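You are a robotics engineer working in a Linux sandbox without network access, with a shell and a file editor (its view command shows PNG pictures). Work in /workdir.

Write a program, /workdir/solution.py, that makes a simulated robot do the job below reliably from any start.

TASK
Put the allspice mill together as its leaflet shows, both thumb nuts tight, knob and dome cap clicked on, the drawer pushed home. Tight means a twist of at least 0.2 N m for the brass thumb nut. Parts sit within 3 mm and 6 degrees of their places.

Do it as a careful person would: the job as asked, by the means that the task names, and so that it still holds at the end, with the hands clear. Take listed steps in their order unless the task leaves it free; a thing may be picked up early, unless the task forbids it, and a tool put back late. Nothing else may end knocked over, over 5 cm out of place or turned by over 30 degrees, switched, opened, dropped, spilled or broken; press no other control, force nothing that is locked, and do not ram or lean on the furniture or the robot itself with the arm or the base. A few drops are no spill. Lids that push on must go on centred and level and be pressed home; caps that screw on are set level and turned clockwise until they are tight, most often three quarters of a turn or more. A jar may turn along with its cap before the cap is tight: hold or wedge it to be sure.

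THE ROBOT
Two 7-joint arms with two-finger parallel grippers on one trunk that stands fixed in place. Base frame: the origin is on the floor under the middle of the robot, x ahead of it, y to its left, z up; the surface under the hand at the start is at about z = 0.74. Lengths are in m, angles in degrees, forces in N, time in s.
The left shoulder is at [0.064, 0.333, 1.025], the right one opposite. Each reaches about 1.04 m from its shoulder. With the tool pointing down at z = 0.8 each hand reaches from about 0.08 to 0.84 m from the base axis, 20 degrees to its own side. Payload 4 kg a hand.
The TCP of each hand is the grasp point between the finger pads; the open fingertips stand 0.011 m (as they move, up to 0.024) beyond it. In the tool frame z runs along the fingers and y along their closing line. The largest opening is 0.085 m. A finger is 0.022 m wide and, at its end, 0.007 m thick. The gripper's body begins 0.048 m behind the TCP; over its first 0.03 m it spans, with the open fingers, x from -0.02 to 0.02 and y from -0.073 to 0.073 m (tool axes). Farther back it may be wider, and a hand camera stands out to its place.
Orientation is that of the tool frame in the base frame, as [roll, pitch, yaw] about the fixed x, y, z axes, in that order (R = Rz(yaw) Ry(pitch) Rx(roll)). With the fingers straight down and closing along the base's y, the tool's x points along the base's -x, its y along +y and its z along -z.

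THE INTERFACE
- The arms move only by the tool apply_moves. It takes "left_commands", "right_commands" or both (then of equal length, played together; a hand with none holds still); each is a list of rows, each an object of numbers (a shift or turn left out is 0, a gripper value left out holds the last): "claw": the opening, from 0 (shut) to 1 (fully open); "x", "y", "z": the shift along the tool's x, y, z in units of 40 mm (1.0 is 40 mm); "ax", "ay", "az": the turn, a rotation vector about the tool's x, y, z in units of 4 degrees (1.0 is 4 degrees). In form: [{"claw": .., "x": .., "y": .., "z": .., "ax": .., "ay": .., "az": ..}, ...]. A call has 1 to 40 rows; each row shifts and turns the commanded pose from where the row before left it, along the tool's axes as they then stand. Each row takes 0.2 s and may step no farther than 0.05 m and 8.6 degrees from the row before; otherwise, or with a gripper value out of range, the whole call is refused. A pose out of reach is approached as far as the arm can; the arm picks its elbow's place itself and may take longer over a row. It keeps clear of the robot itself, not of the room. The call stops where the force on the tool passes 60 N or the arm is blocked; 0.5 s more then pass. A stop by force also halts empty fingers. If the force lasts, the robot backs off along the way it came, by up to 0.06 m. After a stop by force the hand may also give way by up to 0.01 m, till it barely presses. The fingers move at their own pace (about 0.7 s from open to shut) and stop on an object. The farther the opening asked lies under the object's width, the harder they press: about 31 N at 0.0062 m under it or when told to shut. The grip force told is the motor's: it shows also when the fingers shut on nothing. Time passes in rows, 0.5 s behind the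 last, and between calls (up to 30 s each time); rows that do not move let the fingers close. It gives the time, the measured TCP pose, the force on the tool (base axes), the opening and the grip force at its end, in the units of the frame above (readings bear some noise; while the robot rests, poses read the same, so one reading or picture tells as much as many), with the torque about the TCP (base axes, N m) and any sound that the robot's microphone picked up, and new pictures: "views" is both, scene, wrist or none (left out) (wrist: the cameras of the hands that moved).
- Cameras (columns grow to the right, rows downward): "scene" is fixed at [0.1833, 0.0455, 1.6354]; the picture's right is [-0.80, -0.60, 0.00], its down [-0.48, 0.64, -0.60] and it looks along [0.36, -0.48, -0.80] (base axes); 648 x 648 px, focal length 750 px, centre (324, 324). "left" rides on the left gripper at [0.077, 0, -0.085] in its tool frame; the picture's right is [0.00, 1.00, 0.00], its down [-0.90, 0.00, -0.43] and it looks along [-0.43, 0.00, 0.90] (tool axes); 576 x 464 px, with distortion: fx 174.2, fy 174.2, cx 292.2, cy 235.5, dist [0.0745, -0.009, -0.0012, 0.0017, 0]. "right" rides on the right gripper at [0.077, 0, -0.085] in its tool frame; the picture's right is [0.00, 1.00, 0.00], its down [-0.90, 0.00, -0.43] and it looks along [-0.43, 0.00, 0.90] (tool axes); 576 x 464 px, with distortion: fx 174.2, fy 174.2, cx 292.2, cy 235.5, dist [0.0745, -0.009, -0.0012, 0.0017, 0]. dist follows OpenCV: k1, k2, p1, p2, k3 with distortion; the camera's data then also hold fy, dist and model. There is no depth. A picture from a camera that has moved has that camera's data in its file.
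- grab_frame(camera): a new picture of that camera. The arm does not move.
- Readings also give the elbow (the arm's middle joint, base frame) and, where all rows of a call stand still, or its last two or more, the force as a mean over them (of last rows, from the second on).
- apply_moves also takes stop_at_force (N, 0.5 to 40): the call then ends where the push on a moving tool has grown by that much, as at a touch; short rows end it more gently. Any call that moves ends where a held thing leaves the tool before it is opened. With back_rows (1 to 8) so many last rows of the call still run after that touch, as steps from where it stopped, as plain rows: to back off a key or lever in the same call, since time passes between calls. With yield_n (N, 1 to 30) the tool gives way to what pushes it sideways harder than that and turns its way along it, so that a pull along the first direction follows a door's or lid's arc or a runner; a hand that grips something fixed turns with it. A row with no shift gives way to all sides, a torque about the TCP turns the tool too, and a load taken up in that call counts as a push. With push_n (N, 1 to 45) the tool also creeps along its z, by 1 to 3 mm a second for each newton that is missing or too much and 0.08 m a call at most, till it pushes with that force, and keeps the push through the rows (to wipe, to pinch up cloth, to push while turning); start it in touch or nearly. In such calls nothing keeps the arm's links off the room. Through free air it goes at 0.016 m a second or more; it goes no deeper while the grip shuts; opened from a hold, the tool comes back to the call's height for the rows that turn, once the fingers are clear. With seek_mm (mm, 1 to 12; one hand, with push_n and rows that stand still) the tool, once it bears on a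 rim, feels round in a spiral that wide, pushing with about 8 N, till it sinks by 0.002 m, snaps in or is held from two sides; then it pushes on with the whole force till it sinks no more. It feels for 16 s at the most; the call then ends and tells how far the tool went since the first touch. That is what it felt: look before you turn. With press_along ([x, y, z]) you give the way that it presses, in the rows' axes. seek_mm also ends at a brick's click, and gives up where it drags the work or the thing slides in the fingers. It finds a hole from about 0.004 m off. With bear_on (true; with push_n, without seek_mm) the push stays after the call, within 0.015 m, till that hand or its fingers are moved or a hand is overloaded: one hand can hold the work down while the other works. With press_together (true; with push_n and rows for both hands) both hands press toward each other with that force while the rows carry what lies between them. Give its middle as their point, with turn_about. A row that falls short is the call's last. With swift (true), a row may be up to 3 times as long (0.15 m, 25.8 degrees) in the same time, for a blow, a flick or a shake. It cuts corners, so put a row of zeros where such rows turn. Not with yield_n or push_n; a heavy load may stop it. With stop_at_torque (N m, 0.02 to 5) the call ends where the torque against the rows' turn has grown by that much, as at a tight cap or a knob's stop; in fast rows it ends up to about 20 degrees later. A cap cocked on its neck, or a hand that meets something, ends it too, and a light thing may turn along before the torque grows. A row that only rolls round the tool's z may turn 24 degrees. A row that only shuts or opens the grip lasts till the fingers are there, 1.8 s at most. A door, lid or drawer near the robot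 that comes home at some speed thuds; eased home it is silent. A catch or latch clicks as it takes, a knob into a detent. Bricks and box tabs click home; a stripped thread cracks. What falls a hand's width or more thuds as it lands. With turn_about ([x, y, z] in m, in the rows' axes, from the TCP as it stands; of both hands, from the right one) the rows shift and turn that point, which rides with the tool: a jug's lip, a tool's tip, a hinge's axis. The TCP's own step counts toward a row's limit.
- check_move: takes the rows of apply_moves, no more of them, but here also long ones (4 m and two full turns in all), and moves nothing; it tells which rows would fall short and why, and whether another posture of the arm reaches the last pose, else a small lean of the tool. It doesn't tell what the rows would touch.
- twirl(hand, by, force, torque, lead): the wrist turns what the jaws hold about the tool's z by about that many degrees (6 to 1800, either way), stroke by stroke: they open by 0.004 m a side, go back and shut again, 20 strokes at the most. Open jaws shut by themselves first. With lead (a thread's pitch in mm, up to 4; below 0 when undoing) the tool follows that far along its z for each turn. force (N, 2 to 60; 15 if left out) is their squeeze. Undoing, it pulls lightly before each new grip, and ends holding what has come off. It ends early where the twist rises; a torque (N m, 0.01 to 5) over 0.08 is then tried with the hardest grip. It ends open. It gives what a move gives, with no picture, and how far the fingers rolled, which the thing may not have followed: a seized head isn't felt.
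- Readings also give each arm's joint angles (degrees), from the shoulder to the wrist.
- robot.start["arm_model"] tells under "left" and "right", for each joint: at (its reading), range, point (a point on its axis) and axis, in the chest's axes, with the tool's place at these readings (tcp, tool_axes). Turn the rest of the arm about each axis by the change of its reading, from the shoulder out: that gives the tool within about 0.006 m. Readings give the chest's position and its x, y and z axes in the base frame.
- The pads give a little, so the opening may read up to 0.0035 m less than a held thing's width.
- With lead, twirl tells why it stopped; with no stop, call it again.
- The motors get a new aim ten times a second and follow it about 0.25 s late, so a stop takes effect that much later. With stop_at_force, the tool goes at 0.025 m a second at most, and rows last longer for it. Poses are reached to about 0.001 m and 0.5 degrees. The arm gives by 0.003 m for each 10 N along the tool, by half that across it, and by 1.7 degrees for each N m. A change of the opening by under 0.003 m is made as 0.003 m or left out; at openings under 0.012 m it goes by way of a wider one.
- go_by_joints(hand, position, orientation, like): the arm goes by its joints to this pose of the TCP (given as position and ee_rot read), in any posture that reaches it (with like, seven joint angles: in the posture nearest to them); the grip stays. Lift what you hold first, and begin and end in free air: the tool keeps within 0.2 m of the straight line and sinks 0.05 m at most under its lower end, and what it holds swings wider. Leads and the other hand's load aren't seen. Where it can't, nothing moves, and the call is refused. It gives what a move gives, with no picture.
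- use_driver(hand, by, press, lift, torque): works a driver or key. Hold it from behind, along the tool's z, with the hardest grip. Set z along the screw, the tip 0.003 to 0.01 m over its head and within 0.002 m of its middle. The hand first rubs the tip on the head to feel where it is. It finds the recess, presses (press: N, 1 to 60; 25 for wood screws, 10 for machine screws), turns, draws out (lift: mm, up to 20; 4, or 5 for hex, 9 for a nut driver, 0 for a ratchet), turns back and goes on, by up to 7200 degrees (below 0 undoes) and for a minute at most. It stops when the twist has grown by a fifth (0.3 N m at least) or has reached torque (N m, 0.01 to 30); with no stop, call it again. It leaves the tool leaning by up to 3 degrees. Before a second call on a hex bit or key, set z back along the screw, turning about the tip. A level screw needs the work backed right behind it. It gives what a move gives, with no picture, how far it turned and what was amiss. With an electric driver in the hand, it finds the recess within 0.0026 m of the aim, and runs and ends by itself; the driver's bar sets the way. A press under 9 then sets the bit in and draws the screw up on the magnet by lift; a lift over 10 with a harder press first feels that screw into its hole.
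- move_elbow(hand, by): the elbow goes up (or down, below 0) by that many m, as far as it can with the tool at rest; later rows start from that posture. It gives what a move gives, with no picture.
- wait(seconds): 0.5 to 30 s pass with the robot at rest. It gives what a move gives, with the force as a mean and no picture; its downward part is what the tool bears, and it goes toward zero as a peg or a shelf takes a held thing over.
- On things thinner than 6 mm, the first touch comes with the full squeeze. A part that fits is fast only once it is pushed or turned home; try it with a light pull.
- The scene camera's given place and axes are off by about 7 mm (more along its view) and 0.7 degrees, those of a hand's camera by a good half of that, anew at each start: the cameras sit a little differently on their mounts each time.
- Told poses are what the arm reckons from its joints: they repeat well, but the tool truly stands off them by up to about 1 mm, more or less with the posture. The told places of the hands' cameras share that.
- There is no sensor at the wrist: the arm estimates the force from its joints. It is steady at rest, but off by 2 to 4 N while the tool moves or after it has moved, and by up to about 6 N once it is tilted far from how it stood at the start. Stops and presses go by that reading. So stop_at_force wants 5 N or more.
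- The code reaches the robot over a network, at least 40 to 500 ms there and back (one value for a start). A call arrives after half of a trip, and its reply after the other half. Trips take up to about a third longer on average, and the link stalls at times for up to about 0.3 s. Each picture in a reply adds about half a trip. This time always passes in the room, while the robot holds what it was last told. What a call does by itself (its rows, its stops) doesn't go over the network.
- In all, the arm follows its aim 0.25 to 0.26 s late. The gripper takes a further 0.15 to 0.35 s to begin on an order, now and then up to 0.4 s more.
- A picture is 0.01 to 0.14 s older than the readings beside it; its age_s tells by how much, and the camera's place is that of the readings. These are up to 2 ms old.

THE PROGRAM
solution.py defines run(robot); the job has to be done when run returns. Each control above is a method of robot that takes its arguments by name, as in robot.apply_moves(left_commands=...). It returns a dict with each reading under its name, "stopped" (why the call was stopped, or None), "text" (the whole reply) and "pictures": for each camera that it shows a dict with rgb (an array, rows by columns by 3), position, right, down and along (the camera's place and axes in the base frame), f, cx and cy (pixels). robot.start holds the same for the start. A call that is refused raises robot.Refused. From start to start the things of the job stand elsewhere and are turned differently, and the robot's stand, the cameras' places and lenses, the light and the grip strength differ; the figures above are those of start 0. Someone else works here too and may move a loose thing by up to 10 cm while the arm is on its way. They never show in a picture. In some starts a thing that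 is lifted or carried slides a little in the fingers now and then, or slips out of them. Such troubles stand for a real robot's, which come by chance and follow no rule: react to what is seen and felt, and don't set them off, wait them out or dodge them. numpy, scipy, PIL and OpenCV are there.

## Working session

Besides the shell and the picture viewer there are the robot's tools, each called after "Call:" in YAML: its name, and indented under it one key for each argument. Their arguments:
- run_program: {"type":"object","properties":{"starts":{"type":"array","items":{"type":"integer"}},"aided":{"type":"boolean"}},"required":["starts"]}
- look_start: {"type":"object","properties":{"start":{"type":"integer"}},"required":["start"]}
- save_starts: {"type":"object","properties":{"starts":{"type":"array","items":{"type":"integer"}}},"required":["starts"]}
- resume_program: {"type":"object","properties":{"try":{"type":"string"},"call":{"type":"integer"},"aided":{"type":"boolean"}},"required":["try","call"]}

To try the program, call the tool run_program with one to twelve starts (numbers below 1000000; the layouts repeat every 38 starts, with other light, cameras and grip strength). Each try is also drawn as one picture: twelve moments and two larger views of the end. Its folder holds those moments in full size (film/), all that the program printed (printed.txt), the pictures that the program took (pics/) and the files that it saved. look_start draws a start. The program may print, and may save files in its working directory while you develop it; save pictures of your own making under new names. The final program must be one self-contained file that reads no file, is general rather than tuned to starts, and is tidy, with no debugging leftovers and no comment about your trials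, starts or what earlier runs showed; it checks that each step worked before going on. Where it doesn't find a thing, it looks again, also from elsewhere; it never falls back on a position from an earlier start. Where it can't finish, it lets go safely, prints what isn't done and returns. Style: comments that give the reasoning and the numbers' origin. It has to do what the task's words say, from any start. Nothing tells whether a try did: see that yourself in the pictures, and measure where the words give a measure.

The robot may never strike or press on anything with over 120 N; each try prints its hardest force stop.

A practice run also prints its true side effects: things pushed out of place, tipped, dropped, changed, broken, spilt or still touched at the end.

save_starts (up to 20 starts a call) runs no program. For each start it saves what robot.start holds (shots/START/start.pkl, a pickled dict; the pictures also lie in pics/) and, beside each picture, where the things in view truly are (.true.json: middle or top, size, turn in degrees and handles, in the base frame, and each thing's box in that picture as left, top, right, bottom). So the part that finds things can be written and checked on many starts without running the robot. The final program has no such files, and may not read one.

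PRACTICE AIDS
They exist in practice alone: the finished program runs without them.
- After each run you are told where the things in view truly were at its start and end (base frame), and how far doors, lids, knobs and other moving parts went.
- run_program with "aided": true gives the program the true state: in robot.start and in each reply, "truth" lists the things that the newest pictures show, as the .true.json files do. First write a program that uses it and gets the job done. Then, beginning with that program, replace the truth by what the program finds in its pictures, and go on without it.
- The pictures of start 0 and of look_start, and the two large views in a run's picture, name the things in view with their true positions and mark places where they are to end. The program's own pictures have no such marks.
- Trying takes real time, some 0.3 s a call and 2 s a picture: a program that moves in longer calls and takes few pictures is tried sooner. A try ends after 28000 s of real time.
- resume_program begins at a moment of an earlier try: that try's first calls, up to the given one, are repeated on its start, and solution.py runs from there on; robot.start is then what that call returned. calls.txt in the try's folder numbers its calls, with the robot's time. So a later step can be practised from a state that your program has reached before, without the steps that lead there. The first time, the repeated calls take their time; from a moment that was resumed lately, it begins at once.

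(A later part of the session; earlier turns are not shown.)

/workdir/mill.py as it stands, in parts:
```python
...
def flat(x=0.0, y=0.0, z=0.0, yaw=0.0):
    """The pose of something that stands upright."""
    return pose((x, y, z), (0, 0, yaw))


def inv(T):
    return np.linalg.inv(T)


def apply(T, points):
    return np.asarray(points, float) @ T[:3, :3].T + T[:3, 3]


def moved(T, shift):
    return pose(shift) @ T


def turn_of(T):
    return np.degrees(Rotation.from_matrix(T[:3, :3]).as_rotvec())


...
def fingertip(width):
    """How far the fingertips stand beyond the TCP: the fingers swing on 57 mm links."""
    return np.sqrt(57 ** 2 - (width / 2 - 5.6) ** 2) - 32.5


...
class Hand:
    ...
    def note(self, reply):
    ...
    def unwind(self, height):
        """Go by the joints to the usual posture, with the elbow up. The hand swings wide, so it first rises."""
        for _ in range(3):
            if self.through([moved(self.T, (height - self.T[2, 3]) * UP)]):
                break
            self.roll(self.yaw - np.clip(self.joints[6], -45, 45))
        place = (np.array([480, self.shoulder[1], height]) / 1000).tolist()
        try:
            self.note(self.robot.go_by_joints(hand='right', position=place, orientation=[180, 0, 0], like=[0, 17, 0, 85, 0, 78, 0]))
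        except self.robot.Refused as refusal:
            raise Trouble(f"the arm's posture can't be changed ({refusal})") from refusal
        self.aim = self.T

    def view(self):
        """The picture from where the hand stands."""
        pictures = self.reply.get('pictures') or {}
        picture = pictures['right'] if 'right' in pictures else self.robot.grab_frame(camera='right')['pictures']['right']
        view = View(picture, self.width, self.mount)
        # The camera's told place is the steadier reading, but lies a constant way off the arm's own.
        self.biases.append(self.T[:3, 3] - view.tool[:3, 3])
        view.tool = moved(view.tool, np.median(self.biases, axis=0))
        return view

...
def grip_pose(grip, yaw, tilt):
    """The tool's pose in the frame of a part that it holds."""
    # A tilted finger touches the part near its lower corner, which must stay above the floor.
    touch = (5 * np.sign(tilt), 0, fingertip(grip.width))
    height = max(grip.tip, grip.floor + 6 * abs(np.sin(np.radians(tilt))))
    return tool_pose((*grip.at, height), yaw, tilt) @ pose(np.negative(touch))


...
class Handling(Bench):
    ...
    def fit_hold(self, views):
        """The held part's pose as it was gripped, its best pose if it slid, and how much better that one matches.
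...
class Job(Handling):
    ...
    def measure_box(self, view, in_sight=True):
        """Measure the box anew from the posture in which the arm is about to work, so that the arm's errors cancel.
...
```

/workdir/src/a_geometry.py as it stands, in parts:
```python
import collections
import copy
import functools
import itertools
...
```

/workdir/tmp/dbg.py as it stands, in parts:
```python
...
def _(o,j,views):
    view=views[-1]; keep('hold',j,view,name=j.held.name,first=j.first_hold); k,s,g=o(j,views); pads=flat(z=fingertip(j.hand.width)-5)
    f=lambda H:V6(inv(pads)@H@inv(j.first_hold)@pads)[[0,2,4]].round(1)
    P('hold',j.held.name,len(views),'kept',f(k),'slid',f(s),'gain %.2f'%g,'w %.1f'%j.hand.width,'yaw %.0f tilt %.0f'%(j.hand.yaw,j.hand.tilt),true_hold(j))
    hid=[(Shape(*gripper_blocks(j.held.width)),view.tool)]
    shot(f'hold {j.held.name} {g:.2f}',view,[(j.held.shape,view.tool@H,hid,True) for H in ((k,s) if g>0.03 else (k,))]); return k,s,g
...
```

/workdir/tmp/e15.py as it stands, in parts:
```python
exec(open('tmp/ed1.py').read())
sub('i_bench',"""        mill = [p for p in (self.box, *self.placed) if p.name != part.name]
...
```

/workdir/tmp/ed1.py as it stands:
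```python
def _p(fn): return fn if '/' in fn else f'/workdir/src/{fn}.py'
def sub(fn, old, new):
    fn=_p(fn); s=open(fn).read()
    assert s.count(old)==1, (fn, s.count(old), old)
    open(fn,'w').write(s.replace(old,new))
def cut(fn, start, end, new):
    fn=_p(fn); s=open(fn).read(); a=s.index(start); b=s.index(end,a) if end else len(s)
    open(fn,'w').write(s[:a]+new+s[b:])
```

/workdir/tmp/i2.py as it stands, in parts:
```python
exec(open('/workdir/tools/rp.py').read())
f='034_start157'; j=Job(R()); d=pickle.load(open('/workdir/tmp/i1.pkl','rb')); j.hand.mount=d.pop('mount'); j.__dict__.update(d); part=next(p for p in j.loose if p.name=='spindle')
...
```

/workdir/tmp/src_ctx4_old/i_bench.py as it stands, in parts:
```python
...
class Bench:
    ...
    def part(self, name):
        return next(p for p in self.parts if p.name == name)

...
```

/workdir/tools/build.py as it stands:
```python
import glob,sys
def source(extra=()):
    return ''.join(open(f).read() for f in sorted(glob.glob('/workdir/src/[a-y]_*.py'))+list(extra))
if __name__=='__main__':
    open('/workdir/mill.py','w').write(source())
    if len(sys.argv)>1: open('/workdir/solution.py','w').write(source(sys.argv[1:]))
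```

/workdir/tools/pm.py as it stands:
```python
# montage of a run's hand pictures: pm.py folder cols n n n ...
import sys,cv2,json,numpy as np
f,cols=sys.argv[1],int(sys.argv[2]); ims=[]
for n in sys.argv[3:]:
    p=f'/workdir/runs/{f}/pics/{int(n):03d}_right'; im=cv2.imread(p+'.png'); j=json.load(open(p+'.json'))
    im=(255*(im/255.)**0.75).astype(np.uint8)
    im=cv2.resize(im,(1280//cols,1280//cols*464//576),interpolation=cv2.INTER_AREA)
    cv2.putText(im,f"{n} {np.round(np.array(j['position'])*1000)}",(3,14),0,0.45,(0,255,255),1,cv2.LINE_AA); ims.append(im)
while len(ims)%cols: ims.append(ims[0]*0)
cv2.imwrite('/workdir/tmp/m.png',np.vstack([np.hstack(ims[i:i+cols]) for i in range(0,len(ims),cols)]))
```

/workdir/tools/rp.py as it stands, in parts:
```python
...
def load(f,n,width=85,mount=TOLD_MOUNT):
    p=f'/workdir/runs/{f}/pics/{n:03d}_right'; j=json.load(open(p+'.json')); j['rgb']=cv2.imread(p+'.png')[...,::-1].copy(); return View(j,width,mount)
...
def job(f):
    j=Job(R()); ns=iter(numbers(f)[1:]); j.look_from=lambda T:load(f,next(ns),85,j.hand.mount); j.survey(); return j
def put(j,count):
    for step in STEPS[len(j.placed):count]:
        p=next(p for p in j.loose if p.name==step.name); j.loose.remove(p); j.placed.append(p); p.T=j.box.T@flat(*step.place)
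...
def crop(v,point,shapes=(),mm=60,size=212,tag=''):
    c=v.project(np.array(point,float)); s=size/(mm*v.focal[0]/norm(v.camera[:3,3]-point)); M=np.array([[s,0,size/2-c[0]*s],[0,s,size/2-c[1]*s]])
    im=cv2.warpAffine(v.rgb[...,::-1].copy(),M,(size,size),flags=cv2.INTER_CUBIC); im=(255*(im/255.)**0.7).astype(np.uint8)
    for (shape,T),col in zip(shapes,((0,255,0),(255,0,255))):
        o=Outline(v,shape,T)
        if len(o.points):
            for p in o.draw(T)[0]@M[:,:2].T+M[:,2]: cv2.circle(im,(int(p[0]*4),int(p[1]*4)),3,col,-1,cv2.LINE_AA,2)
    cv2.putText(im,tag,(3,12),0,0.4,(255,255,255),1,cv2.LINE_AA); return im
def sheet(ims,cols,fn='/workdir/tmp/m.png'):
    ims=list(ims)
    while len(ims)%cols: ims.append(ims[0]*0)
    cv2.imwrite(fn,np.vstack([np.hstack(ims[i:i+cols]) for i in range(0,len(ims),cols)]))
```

```bash
cd /workdir; export OMP_NUM_THREADS=1 OPENBLAS_NUM_THREADS=1; cat > tmp/e16.py <<'EOF'
exec(open('tmp/ed1.py').read())
cut('f_hand',"        place = (np.array([480, self.shoulder[1], height])","    def view(self):",'''        for x, turn in itertools.product((480, 600), (0, 90, -90)):  # the arm doesn't find a way to each of these
            place = (np.array([x, self.shoulder[1], height]) / 1000).tolist()
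            with contextlib.suppress(self.robot.Refused):
                self.note(self.robot.go_by_joints(hand='right', position=place, orientation=[180, 0, turn],
                                                  like=[0, 17, 0, 85, 0, 78, turn]))
                break
        self.aim = self.T

''')
sub('a_geometry',"import copy\n","import contextlib\nimport copy\n")
EOF
python3 tmp/e16.py; python3 tools/build.py; head -32 src/a_geometry.py; cat > tools/seq.py <<'EOF'
# the tool's places at the pictures of an unaided run (sweeps collapsed)
import json,glob,sys,numpy as np
out=[]
for f in sorted(glob.glob(f'/workdir/runs/{sys.argv[1]}/pics/*_right.json'),key=lambda f:int(f.split('/')[-1].split('_')[0]))[1:]:
    j=json.load(open(f)); A=np.array([j['right'],j['down'],j['along']]).T; x=-0.9*A[:,1]-0.43*A[:,2]; z=-0.43*A[:,1]+0.9*A[:,2]
    p=(np.array(j['position'])-0.077*x+0.085*z)*1000
    if abs(p[2]-990)<2.5 and z[2]<-0.99:
        if out and out[-1].startswith('S'): out[-1]='S%d'%(int(out[-1][1:])+1)
        else: out.append('S1')
    else: out.append(f"{f.split('/')[-1][:3]}({p[0]:.0f},{p[1]:.0f},{p[2]:.0f}{'' if z[2]>-2 and z[2]<-0.99 else ' t%.0f'%np.degrees(np.arccos(-z[2]))})")
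print(' '.join(out))
EOF
for s in 162 154 181; do echo $s; python3 tools/seq.py 034_start$s; done
```

```text
import collections
import contextlib
import copy
import functools
import itertools

import cv2
import numpy as np
from scipy import ndimage
from scipy.spatial.transform import Rotation

cv2.setNumThreads(1)

# ---------------------------------------------------------------------------
# Poses: 4 x 4 matrices, in millimetres and degrees
# ---------------------------------------------------------------------------

UP = np.array([0.0, 0.0, 1.0])


def pose(place=(0, 0, 0), turn=(0, 0, 0)):
    """A pose from a place and a rotation vector."""
    T = np.eye(4)
    T[:3, :3] = cv2.Rodrigues(np.radians(np.asarray(turn, float)))[0]
    T[:3, 3] = place
    return T


def flat(x=0.0, y=0.0, z=0.0, yaw=0.0):
    """The pose of something that stands upright."""
    return pose((x, y, z), (0, 0, yaw))

162
S20 030(637,-365,925) 032(650,-355,924) 033(638,-345,924) 035(596,-467,827) 037(598,-475,827) 038(594,-484,809) 039(574,-469,833) 041(599,-465,820) S20 068(623,-571,809) 070(637,-566,810) 071(629,-552,810) 072(628,-562,828) 077(471,-567,827) 083(471,-567,826) 084(640,-356,881) 092(639,-424,883) 093(639,-403,924) 094(651,-415,923) 095(637,-423,925) 097(639,-406,882) 104(639,-425,883) 105(639,-404,924) 106(650,-415,923) 107(636,-424,923) 109(572,-582,824) 113(639,-412,872) 119(639,-412,876) 120(708,-219,893) 125(639,-410,948) 131(639,-412,930) 132(847,-92,854 t31) 137(636,-408,997 t30) 144(636,-407,972 t30) 145(653,-182,842) 149(640,-412,964) 158(639,-411,937) 159(550,-515,822) 164(646,-464,925) 169(646,-463,933) 170(646,-463,928) 242(647,-461,928) 243(647,-461,940) 244(517,-459,820) 248(633,-361,924) 254(633,-360,932) 255(633,-360,928) 323(633,-361,928) 324(633,-361,941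) 325(551,-147,828) 329(640,-410,973) 337(639,-411,947) 338(440,-480,820) 342(639,-410,964) 347(640,-411,937) 348(640,-412,955) 356(522,-660,820) 360(640,-412,965) 365(640,-412,955) 366(470,-567,828) 370(648,-484,965) 372(648,-483,966) 373(648,-483,966) 381(648,-485,945) S1 388(694,-543,823) 392(638,-411,966) 400(640,-411,962) 401(648,-484,966) 405(649,-483,965) 406(648,-483,966) 407(462,-320,835) 411(510,-427,793) 416(559,-420,844) 423(518,-426,852 t20)
154
S20 030(649,-380,925) 032(661,-371,925) 033(650,-360,926) 035(548,-579,826) 041(650,-369,870) 049(652,-369,878) 050(715,-199,894) 056(651,-370,947) 063(652,-369,929) 064(411,-266,854) 069(652,-369,999) 077(651,-370,973) 078(660,-165,842) 083(650,-370,965) 092(651,-369,939) 093(530,-353,821) 098(658,-422,925) 104(659,-420,933) 105(658,-421,928) 179(658,-421,928) 180(659,-422,929) 182(471,-472,821) 186(645,-318,924) 192(644,-319,933) 193(643,-317,929) 268(644,-318,929) 269(644,-318,940) 270(601,-90,827) 275(612,-155,818) S20 297(607,-120,802) 299(581,-120,802) 300(598,-102,803) 301(603,-111,828) 305(650,-370,971) 312(650,-369,947) 313(403,-556,819) 317(652,-370,965) 322(651,-370,939) 323(651,-370,955) 331(631,-585,820) 335(653,-371,967) 340(651,-370,955) 341(540,-518,828) 346(662,-441,966) 347(662,-440,966) 348(662,-440,966) S1 358(662,-443,944) S1 365(595,-713,822) 369(650,-370,968) 376(651,-370,962) 377(661,-441,966) 381(662,-441,967) 382(661,-441,966) 383(546,-227,835 t21) 385(553,-238,861) 386(563,-226,861) 387(548,-219,862) S20 409(562,-170,860) 411(571,-156,859) 412(556,-151,859) 413(554,-156,836 t20) 417(520,-388,792 t21) 425(520,-389,793 t20) 426(490,-389,819 t21) 428(522,-388,793 t14) 429(492,-388,817 t14) 431(521,-389,793 t18) 432(491,-389,818 t19) 440(571,-381,842 t14) 446(530,-388,852 t20)
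181
S20 029(681,-441,923) 031(692,-433,923) 032(682,-422,925) 034(550,-477,827) 040(682,-432,869) 046(681,-433,877) 047(766,-252,894 t11) 053(681,-431,946 t11) 060(682,-431,929 t11) 061(495,-203,854) 066(628,-369,960) S20 092(558,-341,838) 094(569,-331,838) 095(557,-321,838) 096(558,-331,855) 101(681,-432,1000) 108(682,-431,973) 109(710,-216,843) 114(681,-433,965) 123(680,-433,938) 124(661,-546,821) 131(660,-546,820) 133(656,-555,806) 134(708,-564,832) 135(656,-572,810) S20 159(659,-624,798) 161(671,-621,800) 162(665,-607,810) 163(662,-615,821) 168(669,-483,924) 173(669,-483,932) 174(669,-483,927) 234(669,-481,928) 235(669,-481,940) 236(476,-485,821) 241(695,-384,924) 246(694,-383,932) 247(693,-382,928) 306(694,-380,929) 307(694,-381,940) 308(829,-109,832 t21) 312(679,-431,976 t21) 319(677,-432,949 t21) 320(670,-706,819 t11) 324(683,-433,965 t11) 329(682,-434,939 t11) 330(681,-432,953) 338(500,-644,820) 342(680,-433,965) 347(681,-431,954) 348(503,-287,826) 353(662,-503,965) 354(663,-501,965) 355(664,-501,965) 363(660,-503,943) 364(472,-433,822) 368(681,-431,967) 376(680,-435,962) 377(664,-503,966) 378(596,-200,835 t21) 382(575,-295,819 t20) S20 404(586,-280,861) 406(596,-268,860) 407(582,-260,860) 408(580,-275,835 t20) 412(568,-328,863 t21) S20 434(572,-324,860) 436(583,-313,861) 437(570,-304,861) 438(566,-318,835 t20) 442(555,-399,794 t21) 443(525,-400,818 t20) 451(555,-400,806 t22) 452(526,-400,831 t22) 461(552,-400,803 t25) 462(521,-400,828 t25) 464(550,-400,804 t35) 465(520,-401,828 t35) 475(512,-296,843 t32) 476(483,-295,868 t32) 481(512,-295,865 t31) 482(516,-293,834 t20) 483(507,-299,835 t21) 487(553,-400,792 t21) 488(522,-400,817 t21) 498(606,-414,852 t19) 504(562,-403,852 t20)
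```

```bash
cd /workdir; python3 tools/pm.py 034_start181 4 378 382 408 412 442 443 451 461 464 475 487 498; sed -n 335,450p runs/034_start181/calls.txt | awk '{printf "%s:%s ", $1,$2}'
```

```text
335:833.4 336:838.3 337:840.1 338:842.0 339:843.9 340:845.9 341:848.0 342:849.9 343:851.9 344:854.4 345:856.5 346:858.5 347:860.6 348:862.7 349:864.7 350:866.8 351:868.9 352:871.1 353:873.0 354:875.0 355:876.9 356:910.2 357:914.5 358:918.8 359:942.3 360:945.2 361:946.8 362:948.1 363:950.5 364:955.2 365:957.1 366:959.0 367:960.8 368:962.7 369:964.7 370:966.6 371:968.7 372:971.2 373:973.3 374:975.4 375:977.4 376:979.5 377:981.5 378:983.6 379:985.7 380:987.9 381:990.0 382:991.9 383:993.7 384:1027.2 385:1031.5 386:1035.8 387:1058.2 388:1061.1 389:1062.7 390:1064.1 391:1067.8 392:1070.3 393:1072.9 394:1073.8 395:1075.1 396:1092.3 397:1109.1 398:1110.0 399:1111.0 400:1113.6 401:1116.2 402:1117.1 403:1118.4 404:1135.6 405:1152.4 406:1164.4 407:1165.4 408:1167.8 409:1170.4 410:1173.0 411:1174.2 412:1176.7 413:1179.3 414:1180.2 415:1181.7 416:1183.1 417:1200.3 418:1216.7 419:1233.5 420:1234.4 421:1237.7 422:1239.8 423:1242.1 424:1242.8 425:1244.1 426:1245.3 427:1246.3 428:1247.5 429:1248.5 430:1251.5 431:1253.0 432:1254.2 433:1257.9 434:1260.4 435:1263.0 436:1263.9 437:1265.3 438:1266.8 439:1274.5 440:1280.5 441:1287.8 442:1289.0 443:1290.0 444:1292.0 445:1295.2 446:1298.8 447:1300.9 448:1301.9 449:1303.1 450:1305.8 
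```

View /workdir/tmp/m.png

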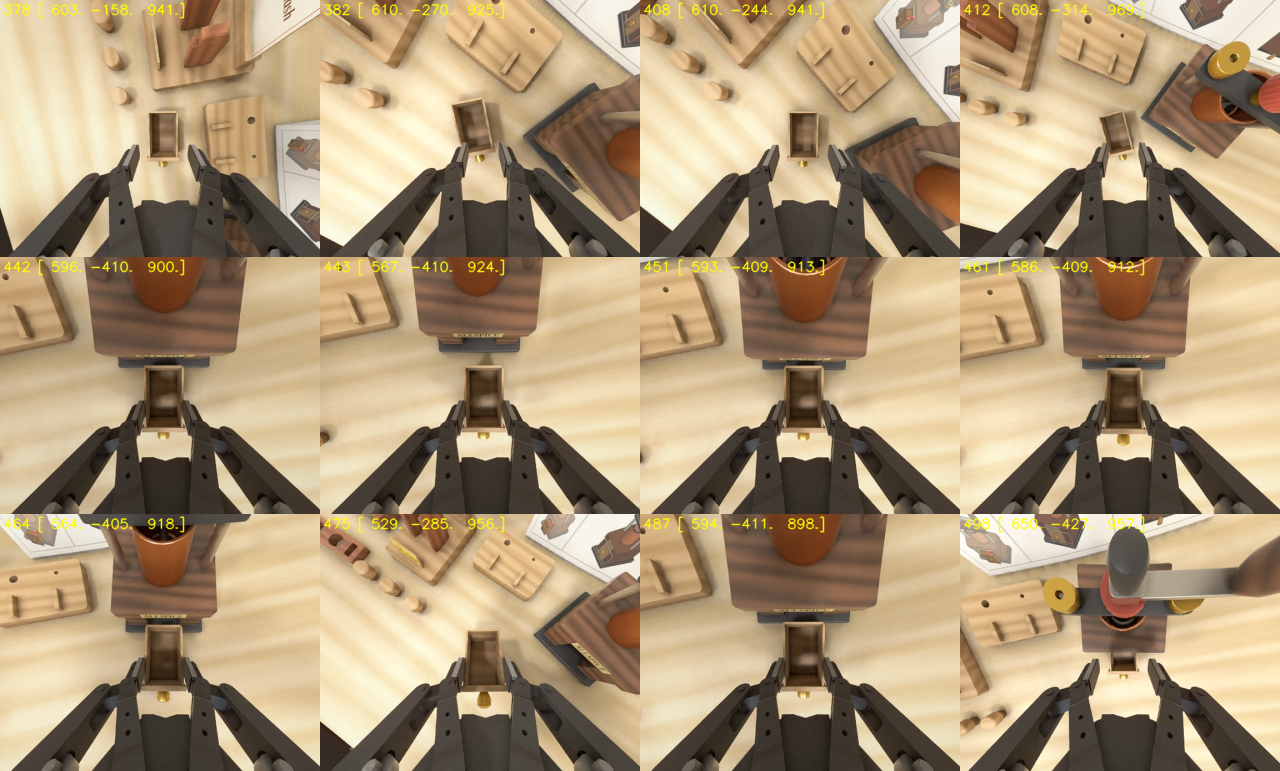

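```bash
cd /workdir; export OMP_NUM_THREADS=1 OPENBLAS_NUM_THREADS=1; cat > tmp/j1.py <<'EOF'
exec(open('/workdir/tools/rp.py').read())
def V6(T): return np.r_[T[:3,3],turn_of(T)]
ims=[]
for f,B,sets in (('034_start154',flat(652,-370,740,-82),[[417],[425,426],[428,429],[431,432]]),('034_start181',flat(683,-431,740,-104),[[442,443],[451,452],[461,462],[487,488]])):
    j=job(f); j.box.T=B=moved(B,(0,0,j.table-740)); put(j,11); part=next(p for p in j.loose if p.name=='drawer'); j.held=part; part.width=51.6
    j.hold=j.first_hold=inv(grip_pose(part.grip,270,-20))
    for ns in sets:
        views=[load(f,n,51.6,j.hand.mount) for n in ns]; pads=flat(z=fingertip(51.6)-5)
        g=lambda H:V6(inv(pads)@H@inv(j.first_hold)@pads)[[0,2,4]].round(1)
        k,s,gain=j.fit_hold(views); j.hold=s if gain>0.07 else k
        j.hand.tilt=0; j.measure_box(views[0],False)
        D=inv(j.box.T)@views[0].tool
        print(f[4:],ns,'kept',g(k),'slid',g(s),'gain %.2f'%gain,'| rear bottom',apply(D@k,(0,54,0)),apply(D@s,(0,54,0)),'front bottom',apply(D@k,(0,-33,0))[2].round(1),apply(D@s,(0,-33,0))[2].round(1))
        v=views[0]; ims.append(crop(v,apply(v.tool@k,(0,5,25)),[(part.shape,v.tool@k),(part.shape,v.tool@s)],125,320,str(ns)))
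sheet(ims,4)
EOF
python3 tmp/j1.py; sed -n 345,392p runs/034_start154/calls.txt | awk '{printf "%s:%s ", $1,$2}'
```

```text
start154 [417] kept [ 0.5 -0.3  0.3] slid [ 0.6 -0.6  0.4] gain -0.03 | rear bottom [ -0.29 -71.2   12.39] [ -0.27 -71.13  12.89] front bottom 11.9 12.2
start154 [425, 426] kept [-0.7 -0.6  1.8] slid [-0.8 -0.9  5. ] gain 0.03 | rear bottom [  0.05 -71.93  14.93] [  0.07 -70.83  18.32] front bottom 12.2 10.8
start154 [428, 429] kept [-0.7 -0.5  1.9] slid [-0.1 -1.5  7.2] gain 0.08 | rear bottom [ -0.62 -74.51   7.53] [ -0.63 -71.48  13.5 ] front bottom 15.1 13.1
start154 [431, 432] kept [-0.5 -0.6  1.7] slid [-0.1 -1.3  7.1] gain 0.11 | rear bottom [  0.34 -72.65  12.62] [  0.47 -70.14  18.64] front bottom 13.3 11.2
start181 [442, 443] kept [-0.   0.2  0.1] slid [-4.1 10.9 -1.3] gain 0.35 | rear bottom [ -1.04 -70.36  14.08] [ -0.97 -71.1    1.27] front bottom 13.5 2.8
start181 [451, 452] kept [-0.2 -0.   0.3] slid [-4.6 11.2 -4.2] gain 0.33 | rear bottom [ -1.15 -68.68  28.08] [ -0.78 -70.63  11.71] front bottom 24.6 15.2
start181 [461, 462] kept [-1.  -0.4  0.2] slid [ -7.1  11.  -14.4] gain 0.38 | rear bottom [ -0.44 -71.85  28.22] [  0.48 -80.16   1.59] front bottom 21.4 17.0
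start181 [487, 488] kept [-0.6  0.2 -0.2] slid [-2.2  6.3 -0.7] gain 0.37 | rear bottom [  0.87 -73.31  11.84] [ -0.18 -72.92   5.03] front bottom 11.9 6.0
345:970.2 346:972.7 347:975.2 348:977.8 349:980.3 350:982.8 351:985.3 352:987.8 353:990.5 354:992.9 355:995.1 356:997.4 357:1030.8 358:1035.6 359:1040.3 360:1066.9 361:1070.2 362:1072.1 363:1073.6 364:1078.1 365:1079.5 366:1081.1 367:1086.1 368:1103.6 369:1120.7 370:1122.0 371:1123.0 372:1126.0 373:1129.0 374:1130.4 375:1133.4 376:1136.5 377:1137.7 378:1140.6 379:1143.7 380:1144.9 381:1146.2 382:1147.8 383:1150.9 384:1152.3 385:1153.8 386:1156.3 387:1159.8 388:1163.7 389:1166.1 390:1167.2 391:1168.6 392:1172.8 
```

View /workdir/tmp/m.png

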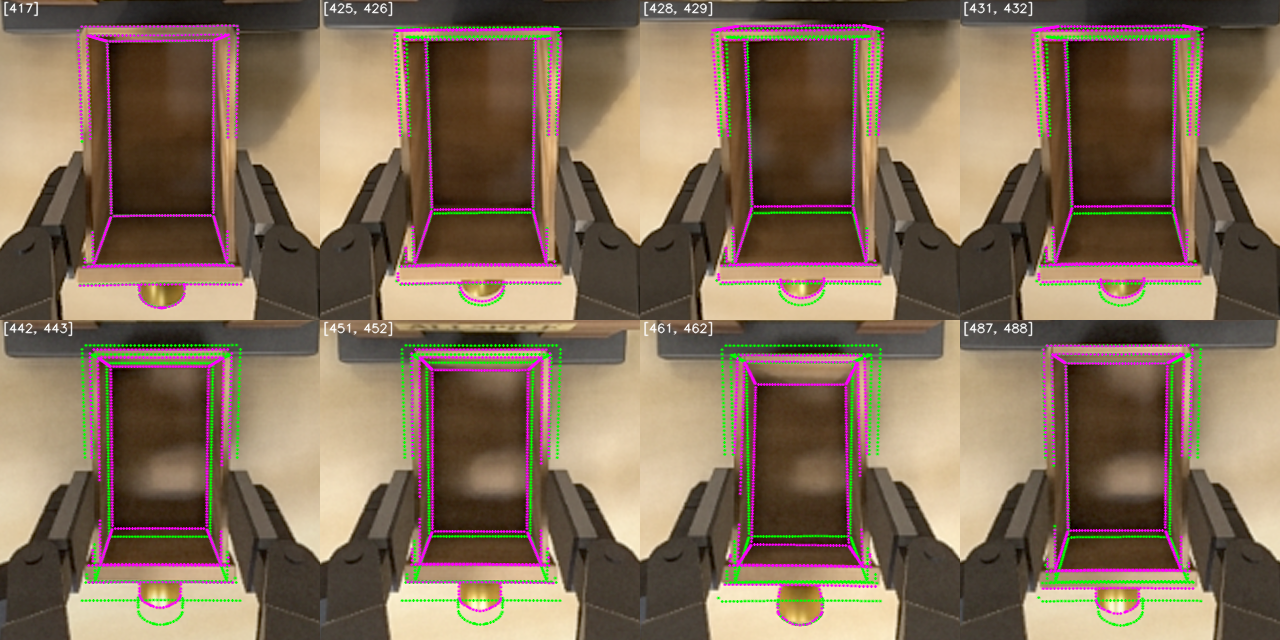

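```bash
cd /workdir && wc -l src/*.py
```

```text
   182 src/a_geometry.py
    45 src/b_parts.py
   164 src/c_camera.py
   139 src/d_fit.py
   107 src/e_search.py
   193 src/f_hand.py
   241 src/g_recognise.py
   126 src/h_grips.py
   276 src/i_bench.py
   235 src/j_handling.py
   508 src/k_job.py
    15 src/z_run.py
  2231 total
```

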